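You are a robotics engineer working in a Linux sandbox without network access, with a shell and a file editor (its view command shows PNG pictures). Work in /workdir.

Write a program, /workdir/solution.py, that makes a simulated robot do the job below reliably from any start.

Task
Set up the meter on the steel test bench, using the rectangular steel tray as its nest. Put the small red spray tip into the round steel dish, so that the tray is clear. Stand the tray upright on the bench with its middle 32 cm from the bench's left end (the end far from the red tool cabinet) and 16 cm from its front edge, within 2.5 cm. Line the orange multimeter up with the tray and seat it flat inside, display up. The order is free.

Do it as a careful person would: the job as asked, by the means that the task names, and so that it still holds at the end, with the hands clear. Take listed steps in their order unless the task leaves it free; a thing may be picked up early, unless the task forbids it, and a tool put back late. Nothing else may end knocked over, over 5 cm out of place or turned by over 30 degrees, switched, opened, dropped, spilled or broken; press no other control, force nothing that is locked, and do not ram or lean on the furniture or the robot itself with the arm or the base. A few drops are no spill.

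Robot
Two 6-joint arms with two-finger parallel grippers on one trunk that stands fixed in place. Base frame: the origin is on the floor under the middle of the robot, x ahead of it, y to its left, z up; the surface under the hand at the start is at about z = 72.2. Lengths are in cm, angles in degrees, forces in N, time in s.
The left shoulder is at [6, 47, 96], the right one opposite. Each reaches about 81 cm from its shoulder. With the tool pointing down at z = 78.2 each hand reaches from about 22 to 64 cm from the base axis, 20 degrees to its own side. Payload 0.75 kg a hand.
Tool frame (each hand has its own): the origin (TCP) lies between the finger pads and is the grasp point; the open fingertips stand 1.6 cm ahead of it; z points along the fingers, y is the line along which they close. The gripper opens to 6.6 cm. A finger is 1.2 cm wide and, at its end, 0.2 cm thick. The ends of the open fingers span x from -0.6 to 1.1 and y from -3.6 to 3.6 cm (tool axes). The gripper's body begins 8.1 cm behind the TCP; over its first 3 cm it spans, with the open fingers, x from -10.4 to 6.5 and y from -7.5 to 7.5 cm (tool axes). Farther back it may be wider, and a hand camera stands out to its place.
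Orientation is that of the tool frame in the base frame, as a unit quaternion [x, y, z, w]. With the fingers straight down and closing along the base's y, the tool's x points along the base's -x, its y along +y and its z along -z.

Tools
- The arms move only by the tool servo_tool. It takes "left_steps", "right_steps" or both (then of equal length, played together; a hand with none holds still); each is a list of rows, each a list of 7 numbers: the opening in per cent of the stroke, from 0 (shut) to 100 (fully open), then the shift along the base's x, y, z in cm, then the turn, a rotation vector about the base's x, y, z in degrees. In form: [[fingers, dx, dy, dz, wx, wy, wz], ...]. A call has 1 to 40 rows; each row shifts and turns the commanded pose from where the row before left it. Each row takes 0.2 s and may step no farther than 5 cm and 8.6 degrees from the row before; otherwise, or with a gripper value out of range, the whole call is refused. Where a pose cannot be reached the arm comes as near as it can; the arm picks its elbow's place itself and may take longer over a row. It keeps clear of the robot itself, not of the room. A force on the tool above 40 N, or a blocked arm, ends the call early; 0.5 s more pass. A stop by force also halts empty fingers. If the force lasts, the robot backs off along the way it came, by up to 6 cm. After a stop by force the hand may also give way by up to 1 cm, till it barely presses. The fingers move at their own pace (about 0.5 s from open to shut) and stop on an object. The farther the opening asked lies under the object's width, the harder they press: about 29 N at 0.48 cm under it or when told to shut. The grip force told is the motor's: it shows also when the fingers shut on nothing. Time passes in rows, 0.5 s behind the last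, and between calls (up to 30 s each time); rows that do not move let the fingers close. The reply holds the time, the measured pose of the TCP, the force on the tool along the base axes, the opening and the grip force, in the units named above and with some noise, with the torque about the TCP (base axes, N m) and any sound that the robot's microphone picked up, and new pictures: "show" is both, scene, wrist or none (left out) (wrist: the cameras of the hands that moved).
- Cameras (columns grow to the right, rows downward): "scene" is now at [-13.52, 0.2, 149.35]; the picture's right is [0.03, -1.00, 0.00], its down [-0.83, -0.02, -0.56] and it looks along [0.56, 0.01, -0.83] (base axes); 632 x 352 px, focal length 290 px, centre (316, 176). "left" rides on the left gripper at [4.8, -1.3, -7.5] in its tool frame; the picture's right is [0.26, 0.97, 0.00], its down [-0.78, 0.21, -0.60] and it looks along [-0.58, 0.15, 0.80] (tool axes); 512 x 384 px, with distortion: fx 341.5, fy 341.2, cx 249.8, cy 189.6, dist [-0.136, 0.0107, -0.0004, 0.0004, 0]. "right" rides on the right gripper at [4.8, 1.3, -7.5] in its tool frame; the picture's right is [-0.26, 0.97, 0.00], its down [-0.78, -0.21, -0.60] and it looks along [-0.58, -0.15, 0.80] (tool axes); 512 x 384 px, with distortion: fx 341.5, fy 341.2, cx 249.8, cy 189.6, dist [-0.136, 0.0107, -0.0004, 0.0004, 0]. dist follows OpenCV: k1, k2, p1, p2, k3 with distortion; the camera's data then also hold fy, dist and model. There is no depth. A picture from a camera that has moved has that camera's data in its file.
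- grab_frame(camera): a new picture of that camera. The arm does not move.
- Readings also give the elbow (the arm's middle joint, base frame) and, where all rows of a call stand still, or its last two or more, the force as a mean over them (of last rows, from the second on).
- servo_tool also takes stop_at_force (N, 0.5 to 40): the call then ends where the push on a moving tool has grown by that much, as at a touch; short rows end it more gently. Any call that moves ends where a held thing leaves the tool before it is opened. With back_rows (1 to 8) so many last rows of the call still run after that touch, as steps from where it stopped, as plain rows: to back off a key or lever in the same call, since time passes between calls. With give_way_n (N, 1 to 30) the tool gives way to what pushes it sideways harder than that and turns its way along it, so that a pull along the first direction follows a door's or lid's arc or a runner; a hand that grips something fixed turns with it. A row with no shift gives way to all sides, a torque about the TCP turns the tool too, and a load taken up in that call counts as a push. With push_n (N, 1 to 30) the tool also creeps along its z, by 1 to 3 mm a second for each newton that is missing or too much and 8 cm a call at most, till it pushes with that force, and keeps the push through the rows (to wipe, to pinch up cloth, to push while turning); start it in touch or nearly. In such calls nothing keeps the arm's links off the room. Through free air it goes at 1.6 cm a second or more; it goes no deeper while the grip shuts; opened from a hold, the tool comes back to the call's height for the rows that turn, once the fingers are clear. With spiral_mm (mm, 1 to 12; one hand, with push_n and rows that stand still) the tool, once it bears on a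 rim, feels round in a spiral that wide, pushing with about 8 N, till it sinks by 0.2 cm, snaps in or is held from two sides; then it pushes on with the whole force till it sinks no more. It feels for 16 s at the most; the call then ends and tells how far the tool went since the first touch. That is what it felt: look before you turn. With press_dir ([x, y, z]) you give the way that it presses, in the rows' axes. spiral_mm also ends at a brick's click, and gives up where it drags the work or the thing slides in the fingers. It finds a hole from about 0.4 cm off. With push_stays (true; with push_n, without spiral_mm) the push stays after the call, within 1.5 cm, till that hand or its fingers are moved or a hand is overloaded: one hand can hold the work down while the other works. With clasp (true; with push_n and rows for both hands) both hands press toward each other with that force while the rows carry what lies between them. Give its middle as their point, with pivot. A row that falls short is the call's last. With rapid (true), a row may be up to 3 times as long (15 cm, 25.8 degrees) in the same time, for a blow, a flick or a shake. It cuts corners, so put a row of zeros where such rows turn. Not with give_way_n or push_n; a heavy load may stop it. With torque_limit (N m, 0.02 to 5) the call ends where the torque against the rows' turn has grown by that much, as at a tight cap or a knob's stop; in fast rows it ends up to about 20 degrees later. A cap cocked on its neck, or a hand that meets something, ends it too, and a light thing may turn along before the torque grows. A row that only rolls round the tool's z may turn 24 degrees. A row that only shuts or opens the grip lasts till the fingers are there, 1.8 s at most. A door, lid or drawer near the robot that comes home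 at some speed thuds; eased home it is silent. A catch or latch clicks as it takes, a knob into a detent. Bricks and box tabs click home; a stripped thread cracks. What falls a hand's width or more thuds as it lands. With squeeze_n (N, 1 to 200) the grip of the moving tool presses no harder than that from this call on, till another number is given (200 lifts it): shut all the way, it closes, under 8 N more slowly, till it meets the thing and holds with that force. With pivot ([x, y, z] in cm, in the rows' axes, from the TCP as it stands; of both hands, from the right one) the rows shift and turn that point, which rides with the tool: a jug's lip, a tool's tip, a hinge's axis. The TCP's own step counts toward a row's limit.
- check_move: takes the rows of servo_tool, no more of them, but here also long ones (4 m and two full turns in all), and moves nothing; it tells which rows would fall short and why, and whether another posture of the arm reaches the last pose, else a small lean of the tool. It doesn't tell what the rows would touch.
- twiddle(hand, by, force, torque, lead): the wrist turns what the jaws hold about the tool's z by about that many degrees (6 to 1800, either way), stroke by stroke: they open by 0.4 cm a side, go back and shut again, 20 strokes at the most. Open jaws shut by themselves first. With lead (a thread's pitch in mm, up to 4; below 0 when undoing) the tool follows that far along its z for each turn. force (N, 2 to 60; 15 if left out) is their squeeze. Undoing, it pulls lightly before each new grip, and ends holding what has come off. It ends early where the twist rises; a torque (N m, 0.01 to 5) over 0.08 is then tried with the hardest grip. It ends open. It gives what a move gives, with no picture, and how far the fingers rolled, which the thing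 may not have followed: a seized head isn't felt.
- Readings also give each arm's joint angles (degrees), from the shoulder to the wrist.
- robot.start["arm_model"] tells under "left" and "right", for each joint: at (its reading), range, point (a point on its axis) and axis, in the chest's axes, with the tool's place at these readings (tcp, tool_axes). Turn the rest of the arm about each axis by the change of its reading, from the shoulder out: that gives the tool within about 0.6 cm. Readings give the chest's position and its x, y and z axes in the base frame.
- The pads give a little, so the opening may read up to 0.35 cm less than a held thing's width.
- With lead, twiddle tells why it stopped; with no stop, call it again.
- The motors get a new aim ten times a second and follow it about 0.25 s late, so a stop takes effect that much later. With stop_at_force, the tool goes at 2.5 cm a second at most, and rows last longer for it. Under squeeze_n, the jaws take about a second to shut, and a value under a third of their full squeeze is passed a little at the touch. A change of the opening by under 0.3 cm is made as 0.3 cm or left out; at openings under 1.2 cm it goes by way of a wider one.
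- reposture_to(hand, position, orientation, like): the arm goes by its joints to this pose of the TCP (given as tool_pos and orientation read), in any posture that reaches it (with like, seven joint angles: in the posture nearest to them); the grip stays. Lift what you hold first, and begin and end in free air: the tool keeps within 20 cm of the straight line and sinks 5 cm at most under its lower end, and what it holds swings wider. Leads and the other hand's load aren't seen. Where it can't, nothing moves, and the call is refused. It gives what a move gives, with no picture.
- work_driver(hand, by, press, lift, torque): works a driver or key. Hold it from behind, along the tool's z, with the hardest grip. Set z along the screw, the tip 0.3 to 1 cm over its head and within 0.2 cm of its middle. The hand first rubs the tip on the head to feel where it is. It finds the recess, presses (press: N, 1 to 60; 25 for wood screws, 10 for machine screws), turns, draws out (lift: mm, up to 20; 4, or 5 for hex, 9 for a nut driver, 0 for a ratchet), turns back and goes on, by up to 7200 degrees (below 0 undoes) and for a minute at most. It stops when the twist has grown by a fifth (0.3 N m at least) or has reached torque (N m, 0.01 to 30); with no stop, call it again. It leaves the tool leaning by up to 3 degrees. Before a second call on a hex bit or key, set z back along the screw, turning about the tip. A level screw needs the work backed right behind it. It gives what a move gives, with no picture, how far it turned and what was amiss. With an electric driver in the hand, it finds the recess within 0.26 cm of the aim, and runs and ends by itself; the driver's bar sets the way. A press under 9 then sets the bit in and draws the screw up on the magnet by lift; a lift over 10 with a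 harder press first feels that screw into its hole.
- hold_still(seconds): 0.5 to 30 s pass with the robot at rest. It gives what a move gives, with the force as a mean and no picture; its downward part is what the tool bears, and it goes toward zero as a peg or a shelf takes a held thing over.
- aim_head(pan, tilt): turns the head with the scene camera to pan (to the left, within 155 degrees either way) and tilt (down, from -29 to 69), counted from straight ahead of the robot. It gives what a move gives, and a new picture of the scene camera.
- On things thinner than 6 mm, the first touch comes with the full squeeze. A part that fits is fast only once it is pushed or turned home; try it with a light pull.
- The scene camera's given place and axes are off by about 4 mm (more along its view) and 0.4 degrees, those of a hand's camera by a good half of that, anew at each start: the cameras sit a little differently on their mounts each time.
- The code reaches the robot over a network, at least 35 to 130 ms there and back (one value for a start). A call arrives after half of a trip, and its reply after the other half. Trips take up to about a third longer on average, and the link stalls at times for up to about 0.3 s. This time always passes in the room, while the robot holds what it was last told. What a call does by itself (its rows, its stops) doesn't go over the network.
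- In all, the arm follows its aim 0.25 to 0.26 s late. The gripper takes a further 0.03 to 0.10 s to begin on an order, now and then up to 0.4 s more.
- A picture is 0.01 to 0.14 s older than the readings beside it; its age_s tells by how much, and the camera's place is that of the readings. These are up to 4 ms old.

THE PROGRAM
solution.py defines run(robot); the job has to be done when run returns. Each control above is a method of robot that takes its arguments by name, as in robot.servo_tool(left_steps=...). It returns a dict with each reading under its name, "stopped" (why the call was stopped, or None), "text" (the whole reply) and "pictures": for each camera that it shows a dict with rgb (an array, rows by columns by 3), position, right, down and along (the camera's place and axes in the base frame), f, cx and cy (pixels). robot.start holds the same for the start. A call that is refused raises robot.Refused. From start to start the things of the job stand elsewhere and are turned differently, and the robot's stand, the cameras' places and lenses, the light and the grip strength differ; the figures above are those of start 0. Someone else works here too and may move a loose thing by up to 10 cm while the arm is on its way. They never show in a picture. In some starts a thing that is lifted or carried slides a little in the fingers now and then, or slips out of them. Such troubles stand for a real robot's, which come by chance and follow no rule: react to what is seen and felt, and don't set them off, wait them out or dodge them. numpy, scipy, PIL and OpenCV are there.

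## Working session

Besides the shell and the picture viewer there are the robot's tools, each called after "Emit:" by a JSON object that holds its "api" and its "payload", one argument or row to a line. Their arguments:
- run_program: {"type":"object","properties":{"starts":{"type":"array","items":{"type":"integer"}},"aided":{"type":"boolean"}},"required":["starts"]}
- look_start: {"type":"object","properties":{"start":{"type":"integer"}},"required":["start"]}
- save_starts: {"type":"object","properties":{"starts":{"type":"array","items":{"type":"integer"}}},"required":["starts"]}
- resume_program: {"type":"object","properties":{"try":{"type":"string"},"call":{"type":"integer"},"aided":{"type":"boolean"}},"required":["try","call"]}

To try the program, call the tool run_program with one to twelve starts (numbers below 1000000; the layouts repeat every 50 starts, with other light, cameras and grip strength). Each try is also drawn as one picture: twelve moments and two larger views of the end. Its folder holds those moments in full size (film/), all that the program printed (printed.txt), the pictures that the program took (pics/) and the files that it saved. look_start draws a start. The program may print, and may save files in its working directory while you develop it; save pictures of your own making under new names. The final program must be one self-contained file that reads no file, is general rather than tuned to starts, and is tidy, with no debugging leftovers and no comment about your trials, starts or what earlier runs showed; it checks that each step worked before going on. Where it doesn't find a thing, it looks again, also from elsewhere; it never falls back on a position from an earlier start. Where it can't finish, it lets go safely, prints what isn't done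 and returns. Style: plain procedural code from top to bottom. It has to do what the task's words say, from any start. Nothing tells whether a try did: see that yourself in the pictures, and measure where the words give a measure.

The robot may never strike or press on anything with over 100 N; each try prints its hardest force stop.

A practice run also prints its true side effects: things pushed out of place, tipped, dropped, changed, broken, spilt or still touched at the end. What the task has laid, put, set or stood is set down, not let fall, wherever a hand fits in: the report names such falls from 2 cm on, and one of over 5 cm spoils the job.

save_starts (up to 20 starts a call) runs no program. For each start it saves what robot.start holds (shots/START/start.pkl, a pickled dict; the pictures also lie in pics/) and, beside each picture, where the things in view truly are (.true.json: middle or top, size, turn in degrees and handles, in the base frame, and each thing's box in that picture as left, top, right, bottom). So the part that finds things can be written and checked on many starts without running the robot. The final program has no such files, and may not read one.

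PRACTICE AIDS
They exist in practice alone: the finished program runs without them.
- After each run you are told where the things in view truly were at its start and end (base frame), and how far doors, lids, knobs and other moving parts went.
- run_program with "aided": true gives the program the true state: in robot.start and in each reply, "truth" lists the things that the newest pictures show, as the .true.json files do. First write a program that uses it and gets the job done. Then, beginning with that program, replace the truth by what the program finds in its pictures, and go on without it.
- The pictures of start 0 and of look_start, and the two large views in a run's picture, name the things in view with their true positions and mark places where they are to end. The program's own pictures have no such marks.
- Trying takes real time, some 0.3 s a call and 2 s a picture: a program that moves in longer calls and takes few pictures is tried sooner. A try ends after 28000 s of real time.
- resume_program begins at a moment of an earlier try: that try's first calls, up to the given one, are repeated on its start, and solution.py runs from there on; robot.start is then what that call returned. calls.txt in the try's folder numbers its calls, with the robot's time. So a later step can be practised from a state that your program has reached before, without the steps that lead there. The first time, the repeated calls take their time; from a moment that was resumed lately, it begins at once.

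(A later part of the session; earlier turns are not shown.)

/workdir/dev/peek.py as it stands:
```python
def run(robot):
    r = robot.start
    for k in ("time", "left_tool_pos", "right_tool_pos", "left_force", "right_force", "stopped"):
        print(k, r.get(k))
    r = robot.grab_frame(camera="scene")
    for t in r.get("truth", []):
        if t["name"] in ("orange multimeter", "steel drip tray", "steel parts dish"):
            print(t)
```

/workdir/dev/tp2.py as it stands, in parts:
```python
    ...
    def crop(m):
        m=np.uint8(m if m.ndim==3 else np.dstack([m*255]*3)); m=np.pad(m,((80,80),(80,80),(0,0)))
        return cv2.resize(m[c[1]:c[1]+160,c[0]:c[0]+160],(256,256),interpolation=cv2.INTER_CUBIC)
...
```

Emit:
{"api": "run_program", "payload": {
  "starts": [468002,579009,681034,792039,803028,914031,125046,236010,347023,458037,569006,670048]
}}

```text
start 468002: the program ran to its end; ended at 179 s after 66 calls; force stops 0; side effects: none; picture: runs/078_start468002/film.png
truly, at the start (base frame, cm): red spray tip middle [39.8, 22.0, 74.0], turned -90.0 degrees; parts dish top [59.8, 7.0, 73.6], turned -90.0 degrees; steel drip tray middle [39.8, 22.0, 73.9], turned -90.0 degrees; the steel test bench top [37.0, 15.0, 72.2], turned -90.0 degrees; orange multimeter middle [28.1, -8.9, 75.0], turned 38.0 degrees; drip tray top [39.8, 22.0, 72.6], turned -90.0 degrees; steel parts dish middle [59.8, 7.0, 74.3], turned -90.0 degrees; black spray gun middle [53.1, -23.7, 73.8], turned -80.0 degrees; drive isolator middle [68.6, -11.1, 120.9], turned to 0.0 degrees (shut 0.0, open 90.0); brass hose nipple middle [22.0, -36.2, 73.9], turned -50.0 degrees; black filter housing middle [69.8, -18.3, 76.6], turned -90.0 degrees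; brass hose union middle [43.8, -39.4, 73.7], turned -110.0 degrees
truly, at the end (base frame, cm): red spray tip middle [59.8, 7.0, 75.0], turned -27.0 degrees; parts dish top [59.8, 7.0, 73.6], turned -90.0 degrees; steel drip tray middle [32.0, 9.7, 73.9], turned -89.0 degrees; the steel test bench top [37.0, 15.0, 72.2], turned -90.0 degrees; orange multimeter middle [32.0, 9.7, 75.4], turned 91.0 degrees; motor shaft middle [27.8, -59.4, 83.5], turned to 0.0 degrees (shut 0.0, open 360.0); brass hose union middle [43.8, -39.4, 73.7], turned -110.0 degrees; speed dial of the drive middle [67.5, -59.6, 113.9], turned to 0.0 degrees (shut 0.0, open 240.0)
truly, parts that move: drive isolator turns from 0 (shut) to 90 (open) degrees: 0 at the start, 0 to 0 on the way, 0 at the end; motor shaft turns from 0 (shut) to 360 (open) degrees: 0 at the start, 0 to 0 on the way, 0 at the end; speed dial of the drive turns from 0 (shut) to 240 (open) degrees: 0 at the start, 0 to 0 on the way, 0 at the end; run key of the drive slides from 0 (shut) to 4 (open) mm: -0 at the start, -0 to -0 on the way, -0 at the end
Done.

start 579009: the program ran to its end; ended at 199 s after 68 calls; force stops 0; side effects: none; picture: runs/078_start579009/film.png
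truly, at the start (base frame, cm): red spray tip middle [42.0, 20.7, 74.0], turned -90.0 degrees; parts dish top [62.6, 14.0, 73.6], turned 160.0 degrees; steel drip tray middle [42.0, 20.7, 73.9], turned -90.0 degrees; the steel test bench top [47.0, 10.0, 72.2], turned -90.0 degrees; orange multimeter middle [33.7, -18.1, 75.0], turned -53.0 degrees; drip tray top [42.0, 20.7, 72.6], turned -90.0 degrees; steel parts dish middle [62.6, 14.0, 74.3], turned 160.0 degrees; black spray gun middle [55.3, -25.0, 73.8], turned -80.0 degrees
truly, at the end (base frame, cm): red spray tip middle [62.9, 14.3, 75.0], turned -54.0 degrees; parts dish top [62.6, 14.0, 73.6], turned 160.0 degrees; steel drip tray middle [42.7, 4.8, 73.9], turned -90.0 degrees; the steel test bench top [47.0, 10.0, 72.2], turned -90.0 degrees; orange multimeter middle [42.6, 4.8, 75.4], turned -90.0 degrees; brass hose nipple middle [32.0, -41.2, 73.9], turned -50.0 degrees; motor shaft middle [37.8, -64.4, 83.5], turned to 0.0 degrees (shut 0.0, open 360.0); brass hose union middle [46.0, -40.6, 73.7], turned -110.0 degrees
truly, parts that move: motor shaft turns from 0 (shut) to 360 (open) degrees: 0 at the start, 0 to 0 on the way, 0 at the end
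Done.

start 681034: the program ran to its end; ended at 179 s after 65 calls; force stops 0; side effects: none; picture: runs/078_start681034/film.png
truly, at the start (base frame, cm): red spray tip middle [37.0, 19.4, 74.0], turned -90.0 degrees; parts dish top [58.3, 8.3, 73.6], turned -13.0 degrees; steel drip tray middle [37.0, 19.4, 73.9], turned -90.0 degrees; the steel test bench top [42.0, 10.0, 72.2], turned -90.0 degrees; orange multimeter middle [28.8, -11.8, 75.0], turned 41.0 degrees; drip tray top [37.0, 19.4, 72.6], turned -90.0 degrees; black spray gun middle [50.3, -26.3, 73.8], turned -80.0 degrees; steel parts dish middle [58.3, 8.3, 74.3], turned -13.0 degrees; brass hose nipple middle [27.0, -41.2, 73.9], turned -50.0 degrees; black filter housing middle [67.0, -21.0, 76.6], turned -90.0 degrees; brass hose union middle [41.0, -42.0, 73.7], turned -110.0 degrees
truly, at the end (base frame, cm): red spray tip middle [57.3, 10.3, 75.0], turned -72.0 degrees; parts dish top [58.3, 8.3, 73.6], turned -13.0 degrees; steel drip tray middle [36.5, 4.7, 73.9], turned -90.0 degrees; the steel test bench top [42.0, 10.0, 72.2], turned -90.0 degrees; orange multimeter middle [36.5, 4.7, 75.4], turned 90.0 degrees; brass hose nipple middle [27.0, -41.2, 73.9], turned -50.0 degrees; motor shaft middle [32.8, -64.4, 83.5], turned to 0.0 degrees (shut 0.0, open 360.0); brass hose union middle [41.0, -42.0, 73.7], turned -110.0 degrees; black spray gun middle [50.3, -26.3, 73.8], turned -80.0 degrees
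truly, parts that move: motor shaft turns from 0 (shut) to 360 (open) degrees: 0 at the start, 0 to 0 on the way, 0 at the end
Done.

start 792039: the program ran to its end; ended at 233 s after 76 calls; force stops 0; side effects: none; picture: runs/078_start792039/film.png
truly, at the start (base frame, cm): red spray tip middle [40.8, 17.0, 74.0], turned -90.0 degrees; parts dish top [60.8, 2.0, 73.6], turned -90.0 degrees; steel drip tray middle [40.8, 17.0, 73.9], turned -90.0 degrees; the steel test bench top [42.0, 10.0, 72.2], turned -90.0 degrees; orange multimeter middle [30.9, -13.4, 75.0], turned 173.0 degrees; drip tray top [40.8, 17.0, 72.6], turned -90.0 degrees; brass hose nipple middle [27.0, -41.2, 73.9], turned -50.0 degrees; steel parts dish middle [60.8, 2.0, 74.3], turned -90.0 degrees; black spray gun middle [54.1, -28.7, 73.8], turned -80.0 degrees
truly, at the end (base frame, cm): red spray tip middle [59.9, 3.3, 75.0], turned -31.0 degrees; parts dish top [60.8, 2.0, 73.6], turned -90.0 degrees; steel drip tray middle [36.8, 5.0, 73.9], turned -90.0 degrees; the steel test bench top [42.0, 10.0, 72.2], turned -90.0 degrees; orange multimeter middle [36.8, 5.0, 75.4], turned 90.0 degrees; brass hose nipple middle [27.0, -41.2, 73.9], turned -50.0 degrees; motor shaft middle [32.8, -64.4, 83.5], turned to 0.0 degrees (shut 0.0, open 360.0); brass hose union middle [44.8, -44.4, 73.7], turned -110.0 degrees
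truly, parts that move: motor shaft turns from 0 (shut) to 360 (open) degrees: 0 at the start, 0 to 0 on the way, 0 at the end
Done.

start 803028: the program ran to its end; ended at 277 s after 98 calls; force stops 0; side effects: none; picture: runs/078_start803028/film.png
truly, at the start (base frame, cm): red spray tip middle [42.0, 21.2, 74.0], turned -90.0 degrees; parts dish top [62.9, 12.7, 73.6], turned -102.0 degrees; steel drip tray middle [42.0, 21.2, 73.9], turned -90.0 degrees; the steel test bench top [47.0, 10.0, 72.2], turned -90.0 degrees; orange multimeter middle [35.8, -16.1, 75.0], turned 173.0 degrees; drip tray top [42.0, 21.2, 72.6], turned -90.0 degrees; black spray gun middle [55.3, -24.5, 73.8], turned -80.0 degrees; brass hose nipple middle [32.0, -41.2, 73.9], turned -50.0 degrees; brass hose union middle [46.0, -40.2, 73.7], turned -110.0 degrees; steel parts dish middle [62.9, 12.7, 74.3], turned -102.0 degrees; black filter housing middle [72.0, -19.2, 76.6], turned -90.0 degrees
truly, at the end (base frame, cm): red spray tip middle [63.5, 12.6, 75.0], turned -57.0 degrees; parts dish top [62.9, 12.7, 73.6], turned -102.0 degrees; steel drip tray middle [42.4, 4.9, 73.9], turned -90.0 degrees; the steel test bench top [47.0, 10.0, 72.2], turned -90.0 degrees; orange multimeter middle [42.5, 5.0, 75.4], turned 90.0 degrees; brass hose nipple middle [32.0, -41.2, 73.9], turned -50.0 degrees; motor shaft middle [37.8, -64.4, 83.5], turned to 0.0 degrees (shut 0.0, open 360.0); brass hose union middle [46.0, -40.2, 73.7], turned -110.0 degrees
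truly, parts that move: motor shaft turns from 0 (shut) to 360 (open) degrees: 0 at the start, 0 to 0 on the way, 0 at the end
Done.

start 914031: the program ran to its end; ended at 178 s after 64 calls; force stops 0; side effects: none; picture: runs/078_start914031/film.png
truly, at the start (base frame, cm): red spray tip middle [42.0, 14.2, 74.0], turned -90.0 degrees; parts dish top [63.4, -5.2, 73.6], turned -164.0 degrees; steel drip tray middle [42.0, 14.2, 73.9], turned -90.0 degrees; the steel test bench top [47.0, 10.0, 72.2], turned -90.0 degrees; orange multimeter middle [36.2, -19.7, 75.0], turned -86.0 degrees; drip tray top [42.0, 14.2, 72.6], turned -90.0 degrees; brass hose nipple middle [32.0, -41.2, 73.9], turned -50.0 degrees; steel parts dish middle [63.4, -5.2, 74.3], turned -164.0 degrees; black spray gun middle [55.3, -31.5, 73.8], turned -80.0 degrees
truly, at the end (base frame, cm): red spray tip middle [63.2, -6.1, 75.0], turned -109.0 degrees; parts dish top [63.4, -5.2, 73.6], turned -164.0 degrees; steel drip tray middle [41.8, 4.8, 73.9], turned -91.0 degrees; the steel test bench top [47.0, 10.0, 72.2], turned -90.0 degrees; orange multimeter middle [41.7, 4.9, 75.4], turned -92.0 degrees; brass hose nipple middle [32.0, -41.2, 73.9], turned -50.0 degrees; motor shaft middle [37.8, -64.4, 83.5], turned to 0.0 degrees (shut 0.0, open 360.0); brass hose union middle [46.0, -47.2, 73.7], turned -110.0 degrees
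truly, parts that move: motor shaft turns from 0 (shut) to 360 (open) degrees: 0 at the start, 0 to 0 on the way, 0 at the end; drive isolator turns from 0 (shut) to 90 (open) degrees: 0 at the start, 0 to 0 on the way, 0 at the end
Done.

start 125046: the program ran to its end; ended at 213 s after 74 calls; force stops 0; side effects: none; picture: runs/078_start125046/film.png
truly, at the start (base frame, cm): red spray tip middle [39.0, 22.0, 74.0], turned -90.0 degrees; parts dish top [59.0, 7.0, 73.6], turned -90.0 degrees; steel drip tray middle [39.0, 22.0, 73.9], turned -90.0 degrees; the steel test bench top [37.0, 15.0, 72.2], turned -90.0 degrees; orange multimeter middle [33.5, -14.9, 75.0], turned -30.0 degrees; drip tray top [39.0, 22.0, 72.6], turned -90.0 degrees; steel parts dish middle [59.0, 7.0, 74.3], turned -90.0 degrees; black spray gun middle [52.3, -23.7, 73.8], turned -80.0 degrees; black filter housing middle [69.0, -18.3, 76.6], turned -90.0 degrees
truly, at the end (base frame, cm): red spray tip middle [59.0, 6.8, 75.0], turned -27.0 degrees; parts dish top [59.0, 7.0, 73.6], turned -90.0 degrees; steel drip tray middle [32.3, 9.6, 73.9], turned -90.0 degrees; the steel test bench top [37.0, 15.0, 72.2], turned -90.0 degrees; orange multimeter middle [32.2, 9.7, 75.4], turned -90.0 degrees; motor shaft middle [27.8, -59.4, 83.5], turned to 0.0 degrees (shut 0.0, open 360.0); brass hose union middle [43.0, -39.4, 73.7], turned -110.0 degrees; speed dial of the drive middle [67.5, -59.6, 113.9], turned to 0.0 degrees (shut 0.0, open 240.0)
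truly, parts that move: motor shaft turns from 0 (shut) to 360 (open) degrees: 0 at the start, 0 to 0 on the way, 0 at the end; speed dial of the drive turns from 0 (shut) to 240 (open) degrees: 0 at the start, 0 to 0 on the way, 0 at the end; run key of the drive slides from 0 (shut) to 4 (open) mm: -0 at the start, -0 to -0 on the way, -0 at the end
Done.

start 236010: the program ran to its end; ended at 158 s after 56 calls; force stops 0; side effects: none; picture: runs/078_start236010/film.png
truly, at the start (base frame, cm): red spray tip middle [40.3, 22.0, 74.0], turned -90.0 degrees; parts dish top [60.3, 7.0, 73.6], turned -90.0 degrees; steel drip tray middle [40.3, 22.0, 73.9], turned -90.0 degrees; the steel test bench top [37.0, 15.0, 72.2], turned -90.0 degrees; orange multimeter middle [40.3, -8.0, 75.0], turned -90.0 degrees; drip tray top [40.3, 22.0, 72.6], turned -90.0 degrees; steel parts dish middle [60.3, 7.0, 74.3], turned -90.0 degrees; drive isolator middle [68.6, -11.1, 120.9], turned to 0.0 degrees (shut 0.0, open 90.0)
truly, at the end (base frame, cm): red spray tip middle [60.5, 7.6, 75.0], turned -148.0 degrees; parts dish top [60.3, 7.0, 73.6], turned -90.0 degrees; steel drip tray middle [32.0, 9.7, 73.9], turned -89.0 degrees; the steel test bench top [37.0, 15.0, 72.2], turned -90.0 degrees; orange multimeter middle [32.1, 9.8, 75.4], turned -90.0 degrees; motor shaft middle [27.8, -59.4, 83.5], turned to 0.0 degrees (shut 0.0, open 360.0); brass hose nipple middle [22.0, -36.2, 73.9], turned -50.0 degrees; brass hose union middle [44.3, -39.4, 73.7], turned -110.0 degrees; speed dial of the drive middle [67.5, -59.6, 113.9], turned to 0.0 degrees (shut 0.0, open 240.0)
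truly, parts that move: drive isolator turns from 0 (shut) to 90 (open) degrees: 0 at the start, 0 to 0 on the way, 0 at the end; motor shaft turns from 0 (shut) to 360 (open) degrees: 0 at the start, 0 to 0 on the way, 0 at the end; speed dial of the drive turns from 0 (shut) to 240 (open) degrees: 0 at the start, 0 to 0 on the way, 0 at the end
Done.

start 347023: the program ran to its end; ended at 180 s after 66 calls; force stops 0; side effects: none; picture: runs/078_start347023/film.png
truly, at the start (base frame, cm): red spray tip middle [41.3, 22.0, 74.0], turned -90.0 degrees; parts dish top [56.1, 4.8, 73.6], turned -170.0 degrees; steel drip tray middle [41.3, 22.0, 73.9], turned -90.0 degrees; the steel test bench top [42.0, 15.0, 72.2], turned -90.0 degrees; orange multimeter middle [32.2, -11.9, 75.0], turned -128.0 degrees; drip tray top [41.3, 22.0, 72.6], turned -90.0 degrees; steel parts dish middle [56.1, 4.8, 74.3], turned -170.0 degrees; brass hose nipple middle [27.0, -36.2, 73.9], turned -50.0 degrees; black spray gun middle [54.6, -23.7, 73.8], turned -80.0 degrees; brass hose union middle [45.3, -39.4, 73.7], turned -110.0 degrees; drive isolator middle [73.6, -11.1, 120.9], turned to 0.0 degrees (shut 0.0, open 90.0); black filter housing middle [71.3, -18.3, 76.6], turned -90.0 degrees
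truly, at the end (base frame, cm): red spray tip middle [56.5, 4.7, 75.0], turned -20.0 degrees; parts dish top [56.1, 4.8, 73.6], turned -170.0 degrees; steel drip tray middle [37.2, 9.7, 73.9], turned -90.0 degrees; the steel test bench top [42.0, 15.0, 72.2], turned -90.0 degrees; orange multimeter middle [37.3, 9.8, 75.4], turned -91.0 degrees; motor shaft middle [32.8, -59.4, 83.5], turned to 0.0 degrees (shut 0.0, open 360.0); brass hose nipple middle [27.0, -36.2, 73.9], turned -50.0 degrees; brass hose union middle [45.3, -39.4, 73.7], turned -110.0 degrees
truly, parts that move: drive isolator turns from 0 (shut) to 90 (open) degrees: 0 at the start, 0 to 0 on the way, 0 at the end; motor shaft turns from 0 (shut) to 360 (open) degrees: 0 at the start, 0 to 0 on the way, 0 at the end
Done.

start 458037: the program ran to its end; ended at 147 s after 56 calls; force stops 0; side effects: none; picture: runs/078_start458037/film.png
truly, at the start (base frame, cm): red spray tip middle [37.0, 21.9, 74.0], turned -90.0 degrees; parts dish top [56.7, 17.5, 73.6], turned -170.0 degrees; steel drip tray middle [37.0, 21.9, 73.9], turned -90.0 degrees; the steel test bench top [42.0, 10.0, 72.2], turned -90.0 degrees; orange multimeter middle [30.8, -14.3, 75.0], turned 78.0 degrees; drip tray top [37.0, 21.9, 72.6], turned -90.0 degrees; steel parts dish middle [56.7, 17.5, 74.3], turned -170.0 degrees; black spray gun middle [50.3, -23.7, 73.8], turned -80.0 degrees; black filter housing middle [67.0, -18.4, 76.6], turned -90.0 degrees; brass hose union middle [41.0, -39.4, 73.7], turned -110.0 degrees
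truly, at the end (base frame, cm): red spray tip middle [57.2, 17.9, 75.0], turned -67.0 degrees; parts dish top [56.7, 17.5, 73.6], turned -170.0 degrees; steel drip tray middle [37.1, 4.9, 73.9], turned -91.0 degrees; the steel test bench top [42.0, 10.0, 72.2], turned -90.0 degrees; orange multimeter middle [37.1, 4.9, 75.4], turned 90.0 degrees; brass hose nipple middle [27.0, -41.2, 73.9], turned -50.0 degrees; motor shaft middle [32.8, -64.4, 83.5], turned to 0.0 degrees (shut 0.0, open 360.0); brass hose union middle [41.0, -39.4, 73.7], turned -110.0 degrees; black spray gun middle [50.3, -23.7, 73.8], turned -80.0 degrees
truly, parts that move: motor shaft turns from 0 (shut) to 360 (open) degrees: 0 at the start, 0 to 0 on the way, 0 at the end
Done.

start 569006: the program ran to its end; ended at 187 s after 68 calls; force stops 0; side effects: none; picture: runs/078_start569006/film.png
truly, at the start (base frame, cm): red spray tip middle [40.6, 17.0, 74.0], turned -90.0 degrees; parts dish top [60.6, 2.0, 73.6], turned -90.0 degrees; steel drip tray middle [40.6, 17.0, 73.9], turned -90.0 degrees; the steel test bench top [37.0, 10.0, 72.2], turned -90.0 degrees; orange multimeter middle [31.6, -20.8, 75.0], turned -36.0 degrees; drip tray top [40.6, 17.0, 72.6], turned -90.0 degrees; steel parts dish middle [60.6, 2.0, 74.3], turned -90.0 degrees; brass hose nipple middle [22.0, -41.2, 73.9], turned -50.0 degrees; black spray gun middle [53.9, -28.7, 73.8], turned -80.0 degrees; drive isolator middle [68.6, -16.1, 120.9], turned to 0.0 degrees (shut 0.0, open 90.0); brass hose union middle [44.6, -44.4, 73.7], turned -110.0 degrees; black filter housing middle [70.6, -23.3, 76.6], turned -90.0 degrees
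truly, at the end (base frame, cm): red spray tip middle [59.1, 3.5, 75.0], turned -26.0 degrees; parts dish top [60.6, 2.0, 73.6], turned -90.0 degrees; steel drip tray middle [32.2, 5.1, 73.9], turned -89.0 degrees; the steel test bench top [37.0, 10.0, 72.2], turned -90.0 degrees; orange multimeter middle [32.1, 5.2, 75.4], turned -89.0 degrees; motor shaft middle [27.8, -64.4, 83.5], turned to 0.0 degrees (shut 0.0, open 360.0); brass hose union middle [44.6, -44.4, 73.7], turned -110.0 degrees; black spray gun middle [53.9, -28.7, 73.8], turned -80.0 degrees
truly, parts that move: drive isolator turns from 0 (shut) to 90 (open) degrees: 0 at the start, 0 to 0 on the way, 0 at the end; motor shaft turns from 0 (shut) to 360 (open) degrees: 0 at the start, 0 to 0 on the way, 0 at the end
Done.

start 670048: the program ran to its end; ended at 146 s after 56 calls; force stops 0; side effects: none; picture: runs/078_start670048/film.png
truly, at the start (base frame, cm): red spray tip middle [37.0, 11.7, 74.0], turned -90.0 degrees; parts dish top [56.9, 0.6, 73.6], turned -176.0 degrees; steel drip tray middle [37.0, 11.7, 73.9], turned -90.0 degrees; the steel test bench top [42.0, 10.0, 72.2], turned -90.0 degrees; orange multimeter middle [29.1, -17.5, 75.0], turned -119.0 degrees; drip tray top [37.0, 11.7, 72.6], turned -90.0 degrees; steel parts dish middle [56.9, 0.6, 74.3], turned -176.0 degrees; brass hose nipple middle [27.0, -41.2, 73.9], turned -50.0 degrees; black spray gun middle [50.3, -33.9, 73.8], turned -80.0 degrees
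truly, at the end (base frame, cm): red spray tip middle [56.7, 0.8, 75.0], turned -33.0 degrees; parts dish top [56.9, 0.6, 73.6], turned -176.0 degrees; steel drip tray middle [36.9, 4.7, 73.9], turned -91.0 degrees; the steel test bench top [42.0, 10.0, 72.2], turned -90.0 degrees; orange multimeter middle [36.9, 4.7, 75.4], turned -92.0 degrees; brass hose nipple middle [27.0, -41.2, 73.9], turned -50.0 degrees; motor shaft middle [32.8, -64.4, 83.5], turned to 0.0 degrees (shut 0.0, open 360.0); brass hose union middle [41.0, -49.6, 73.7], turned -110.0 degrees; black spray gun middle [50.3, -33.9, 73.8], turned -80.0 degrees
truly, parts that move: motor shaft turns from 0 (shut) to 360 (open) degrees: 0 at the start, 0 to 0 on the way, 0 at the end
Done.
```

```bash
cd /workdir && md5sum solution.py runs/078_start670048/solution.py && python3 - <<'EOF'
import glob,re,os
from PIL import Image, ImageDraw
ds=sorted(glob.glob('/workdir/runs/078_*'))
for d in ds:
    calls=[l.split() for l in open(d+'/calls.txt') if l[0].isdigit()]
    steps=[];cur=0
    for c in calls:
        if c[-1]=='aim_head': steps.append(cur);cur=0
        else: cur+=1
    by={}
    for p in sorted(os.path.basename(p)[:-4] for p in glob.glob(d+'/pics/*.png')):
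        n,c=p.split('_'); by.setdefault(n,'');by[n]+=c[0]
    print(os.path.basename(d),steps,''.join({'lr':'B','s':'|','l':'l','r':'r','rs':'R','ls':'L'}.get(v,'?') for n,v in sorted(by.items()) if n!='000'))
W=Image.new('RGB',(4*360,3*330))
for i,d in enumerate(ds):
    im=Image.open(sorted(glob.glob(d+'/film/*.png'))[-1]).convert('RGB'); w,h=im.size
    im=im.crop((int(w*.34),int(h*.27),int(w*.34)+int(w*.25),int(h*.27)+int(w*.229))).resize((360,330),Image.LANCZOS)
    ImageDraw.Draw(im).text((4,4),os.path.basename(d)[9:],fill='yellow'); W.paste(im,((i%4)*360,(i//4)*330))
W.save('/workdir/viz/ends78.png')
EOF
cat runs/078_start803028/calls.txt | sed -n 48,100p | tr '\n' ';'
```

```text
31935f486b8b68f9da6a75ebae67dd7a  solution.py
31935f486b8b68f9da6a75ebae67dd7a  runs/078_start670048/solution.py
078_start125046 [1, 7, 7, 7, 9, 13, 21] |rR|rR|lL|ll|lll|||l|BBBBBBB|l
078_start236010 [1, 7, 9, 13, 19] |rR|ll|lll|||l|BBBBBB|l
078_start347023 [1, 7, 7, 9, 13, 21] |lL|rR|ll|lll|||l|BBBBBBB|l
078_start458037 [1, 7, 9, 13, 19] |rR|ll|lll|||l|BBBBBB|l
078_start468002 [1, 7, 7, 9, 13, 21] |rR|lL|ll|lll|||l|BBBBBBB|l
078_start569006 [1, 7, 7, 9, 16, 20] |rR|rR|ll|lllll|||l|BBBBBBB|l
078_start579009 [1, 3, 7, 7, 9, 13, 19] |rR|rR|rR|ll|lll|||l|BBBBBB|l
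078_start670048 [1, 7, 9, 13, 19] |rR|ll|lll|||l|BBBBBB|l
078_start681034 [1, 7, 7, 9, 13, 20] |rR|lL|ll|lll|||l|BBBBBBB|l
078_start792039 [1, 3, 7, 7, 7, 9, 13, 19] |rR|rR|rR|rR|ll|lll|||l|BBBBBB|l
078_start803028 [1, 7, 7, 7, 7, 9, 13, 16, 20] |rR|rR|lL|rR|ll|lll|||l|BBBBB|BBBBBBB|l
078_start914031 [1, 7, 7, 9, 13, 19] |rR|rR|ll|rrr|||r|BBBBBB|l
48 159.0 s servo_tool;49 160.6 s servo_tool;50 162.2 s servo_tool;51 164.3 s servo_tool;52 165.7 s servo_tool;53 168.0 s servo_tool;54 170.3 s servo_tool;55 171.9 s servo_tool;56 173.3 s servo_tool;57 177.6 s servo_tool;58 178.7 s aim_head;59 186.8 s servo_tool;60 192.5 s servo_tool;61 194.4 s servo_tool;62 196.1 s servo_tool;63 197.3 s servo_tool;64 198.7 s servo_tool;65 199.8 s servo_tool;66 200.8 s servo_tool;67 203.2 s servo_tool;68 204.9 s servo_tool;69 207.2 s servo_tool;70 208.5 s servo_tool;71 209.7 s servo_tool;72 210.9 s servo_tool;73 212.5 s servo_tool;74 216.8 s servo_tool;75 217.9 s aim_head;76 225.9 s servo_tool;77 231.6 s servo_tool;78 233.5 s servo_tool;79 235.1 s servo_tool;80 236.3 s servo_tool;81 237.6 s servo_tool;82 238.7 s servo_tool;83 239.7 s servo_tool;84 242.3 s servo_tool;85 243.8 s servo_tool;86 246.3 s servo_tool;87 248.3 s servo_tool;88 250.3 s servo_tool;89 252.4 s servo_tool;90 255.2 s servo_tool;91 256.9 s servo_tool;92 258.1 s servo_tool;93 259.3 s servo_tool;94 261.0 s servo_tool;95 265.0 s servo_tool;96 266.1 s aim_head;97 272.9 s servo_tool;98 276.8 s servo_tool;
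```

View /workdir/viz/ends78.png

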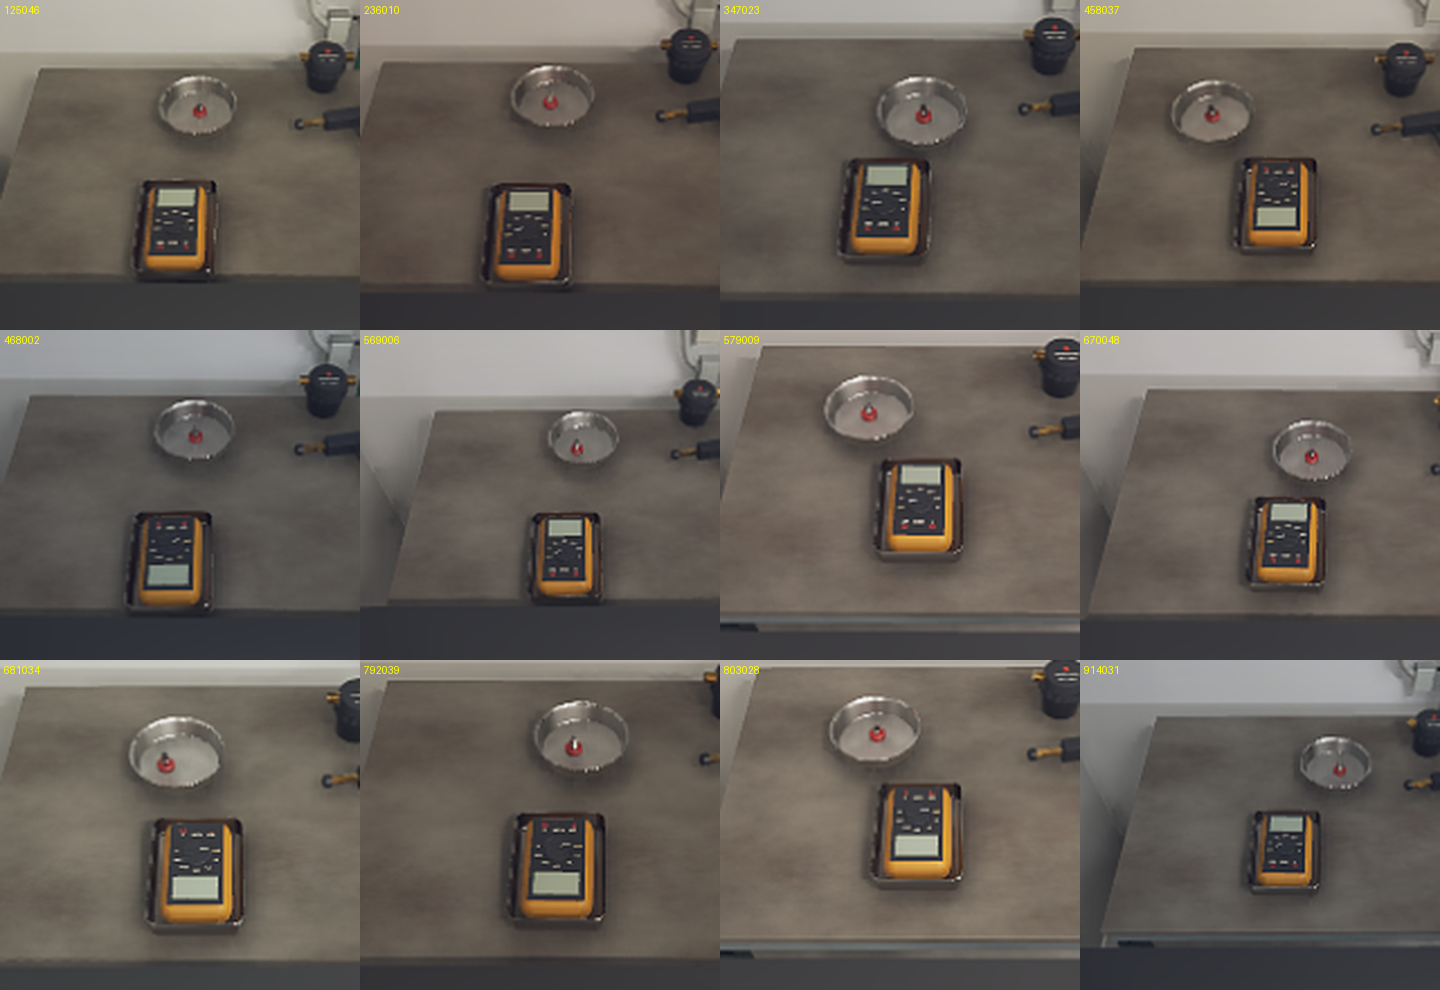

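```bash
cd /workdir && python3 - <<'EOF'
import glob,os,numpy as np
from PIL import Image, ImageDraw
for d in ('072_start246041','072_start357015','072_start888049','078_start579009','078_start792039'):
    ps=[p for p in sorted(glob.glob('/workdir/runs/'+d+'/pics/*_scene.png')) if '/000' not in p][:2]
    out=[]
    for p in ps:
        a=np.array(Image.open(p).convert('RGB')).astype(float)[110:230,230:440]
        m=(a[...,0]>1.9*a[...,2]+25)&(a[...,1]>0.5*a[...,0])&(a[...,0]>120)
        out.append((os.path.basename(p),np.median(np.argwhere(m),0),m.sum()))
    print(d,out)
d='/workdir/runs/078_start569006/pics/'
ls=[p for p in sorted(glob.glob(d+'*_left.png')) if '/000' not in p][2:7]
W=Image.new('RGB',(5*320,240))
for i,p in enumerate(ls):
    im=Image.open(p).convert('RGB').resize((320,240)); ImageDraw.Draw(im).text((4,4),os.path.basename(p),fill='yellow'); W.paste(im,(i*320,0))
W.save('/workdir/viz/pinch78.png')
EOF
sed -n '/^def pick_tip/,/^def see_dish/p' solution.py; cp dev/peek.py solution.py
```

```text
072_start246041 [('002_scene.png', array([ 75., 121.]), np.int64(194)), ('005_scene.png', array([ 68., 133.]), np.int64(167))]
072_start357015 [('002_scene.png', array([ 91.5, 120. ]), np.int64(180)), ('005_scene.png', array([ 88., 127.]), np.int64(197))]
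072_start888049 [('002_scene.png', array([ 84., 111.]), np.int64(430)), ('005_scene.png', array([ 68., 117.]), np.int64(419))]
078_start579009 [('002_scene.png', array([ 85., 139.]), np.int64(363)), ('005_scene.png', array([ 84., 158.]), np.int64(338))]
078_start792039 [('002_scene.png', array([ 92., 131.]), np.int64(379)), ('005_scene.png', array([ 93., 116.]), np.int64(396))]
def pick_tip(job):
    """Pinches the tip by its disc and lifts it. Gives the hand that holds it and its pinch, or None."""
    plan = plan_tip(job, tip_spot(job))
    if plan is None:
        return None
    hand, width, (planned, toward, lean) = plan
    if not look_at(job, [hand], planned, 1):
        return None
    observe(job, hand, "tray")
    job[hand]["grip"] = 100 * width / OPENING
    for back in (6, 3):
        if not see_tip(job, hand, planned) or norm(job["tip"] - planned[:2]) > 2:
            return None
        pose = pinch_pose(tip_spot(job), toward, lean, back)
        if not (travel(job, {hand: pose}, "wrist") if back > 4 else move(job, {hand: [pose]}, step=1.5, show="wrist")):
            return None
    if not see_tip(job, hand, planned) or norm(job["tip"] - planned[:2]) > 2:
        return None
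    spot = fit_tip(hand_picture(job, hand), tip_spot(job))
    if (move(job, {hand: [pinch_pose(spot, toward, lean, back) for back in (2, 0)]}, step=0.8)
            and set_grip(job, hand, 0) and holds_tip(job, hand)
            and move(job, {hand: [pinch_pose(spot + 4.2 * UP, toward, lean)]}, step=1.2) and holds_tip(job, hand)):
        return hand, (spot, toward, lean)
    withdraw(job, hand, 4)
    return None


def holds_tip(job, hand):
    return 0.6 < job[hand]["width"] < 3.4


def see_dish(job):
```

Emit:
{"api": "resume_program", "payload": {
  "try": "078_start803028",
  "call": 68,
  "aided": true
}}

```text
start 803028: the program ran to its end; ended at 205 s after 1 calls; force stops 0; side effects: multimeter is still touched; picture: runs/079_start803028/film.png
truly, at the start (base frame, cm): red spray tip middle [42.0, 21.2, 74.0], turned -90.0 degrees; parts dish top [62.9, 12.7, 73.6], turned -102.0 degrees; steel drip tray middle [42.0, 21.2, 73.9], turned -90.0 degrees; the steel test bench top [47.0, 10.0, 72.2], turned -90.0 degrees; orange multimeter middle [35.8, -16.1, 75.0], turned 173.0 degrees; drip tray top [42.0, 21.2, 72.6], turned -90.0 degrees; black spray gun middle [55.3, -24.5, 73.8], turned -80.0 degrees; brass hose nipple middle [32.0, -41.2, 73.9], turned -50.0 degrees; brass hose union middle [46.0, -40.2, 73.7], turned -110.0 degrees; steel parts dish middle [62.9, 12.7, 74.3], turned -102.0 degrees; black filter housing middle [72.0, -19.2, 76.6], turned -90.0 degrees
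truly, at the end (base frame, cm): red spray tip middle [63.5, 12.6, 75.0], turned -57.0 degrees; parts dish top [62.9, 12.7, 73.6], turned -102.0 degrees; steel drip tray middle [42.4, 4.9, 73.9], turned -90.0 degrees; the steel test bench top [47.0, 10.0, 72.2], turned -90.0 degrees; orange multimeter middle [33.5, -9.3, 79.6], turned 90.0 degrees; drip tray top [42.4, 4.9, 72.6], turned -90.0 degrees; brass hose nipple middle [32.0, -41.2, 73.9], turned -50.0 degrees; black spray gun middle [55.3, -24.5, 73.8], turned -80.0 degrees; brass hose union middle [46.0, -40.2, 73.7], turned -110.0 degrees; steel parts dish middle [62.9, 12.7, 74.3], turned -102.0 degrees; black filter housing middle [72.0, -19.2, 76.6], turned -90.0 degrees
truly, parts that move: motor shaft turns from 0 (shut) to 360 (open) degrees: 0 at the start, 0 to 0 on the way, 0 at the end
time 204.9
left_tool_pos [34.18, -5.14, 84.28]
right_tool_pos [32.75, -13.04, 83.27]
left_force [-10.0, 25.1, 2.0]
right_force [3.7, -9.5, -12.9]
stopped None
{'name': 'steel drip tray', 'centre': [42.4, 4.9, 73.9], 'size': [13.0, 18.0, 3.5], 'yaw': -90.0, 'tilt': 0, 'foot_top_z': [72.2, 75.7]}
{'name': 'orange multimeter', 'centre': [33.5, -9.3, 79.6], 'size': [9.8, 16.0, 5.6], 'yaw': 90.0, 'tilt': 13, 'foot_top_z': [74.8, 84.4]}
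{'name': 'steel parts dish', 'centre': [62.9, 12.7, 74.3], 'size': [15.0, 14.6, 4.2], 'yaw': -102.0, 'tilt': 0, 'foot_top_z': [72.2, 76.4]}
```

```bash
cd /workdir && cp dev/final_v2.py solution.py && md5sum solution.py runs/078_start670048/solution.py
```

```text
31935f486b8b68f9da6a75ebae67dd7a  solution.py
31935f486b8b68f9da6a75ebae67dd7a  runs/078_start670048/solution.py
```

View /workdir/viz/pinch78.png

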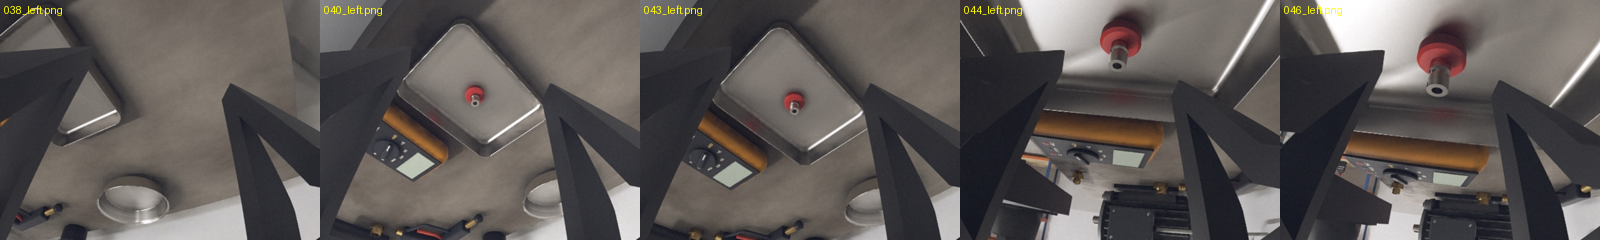

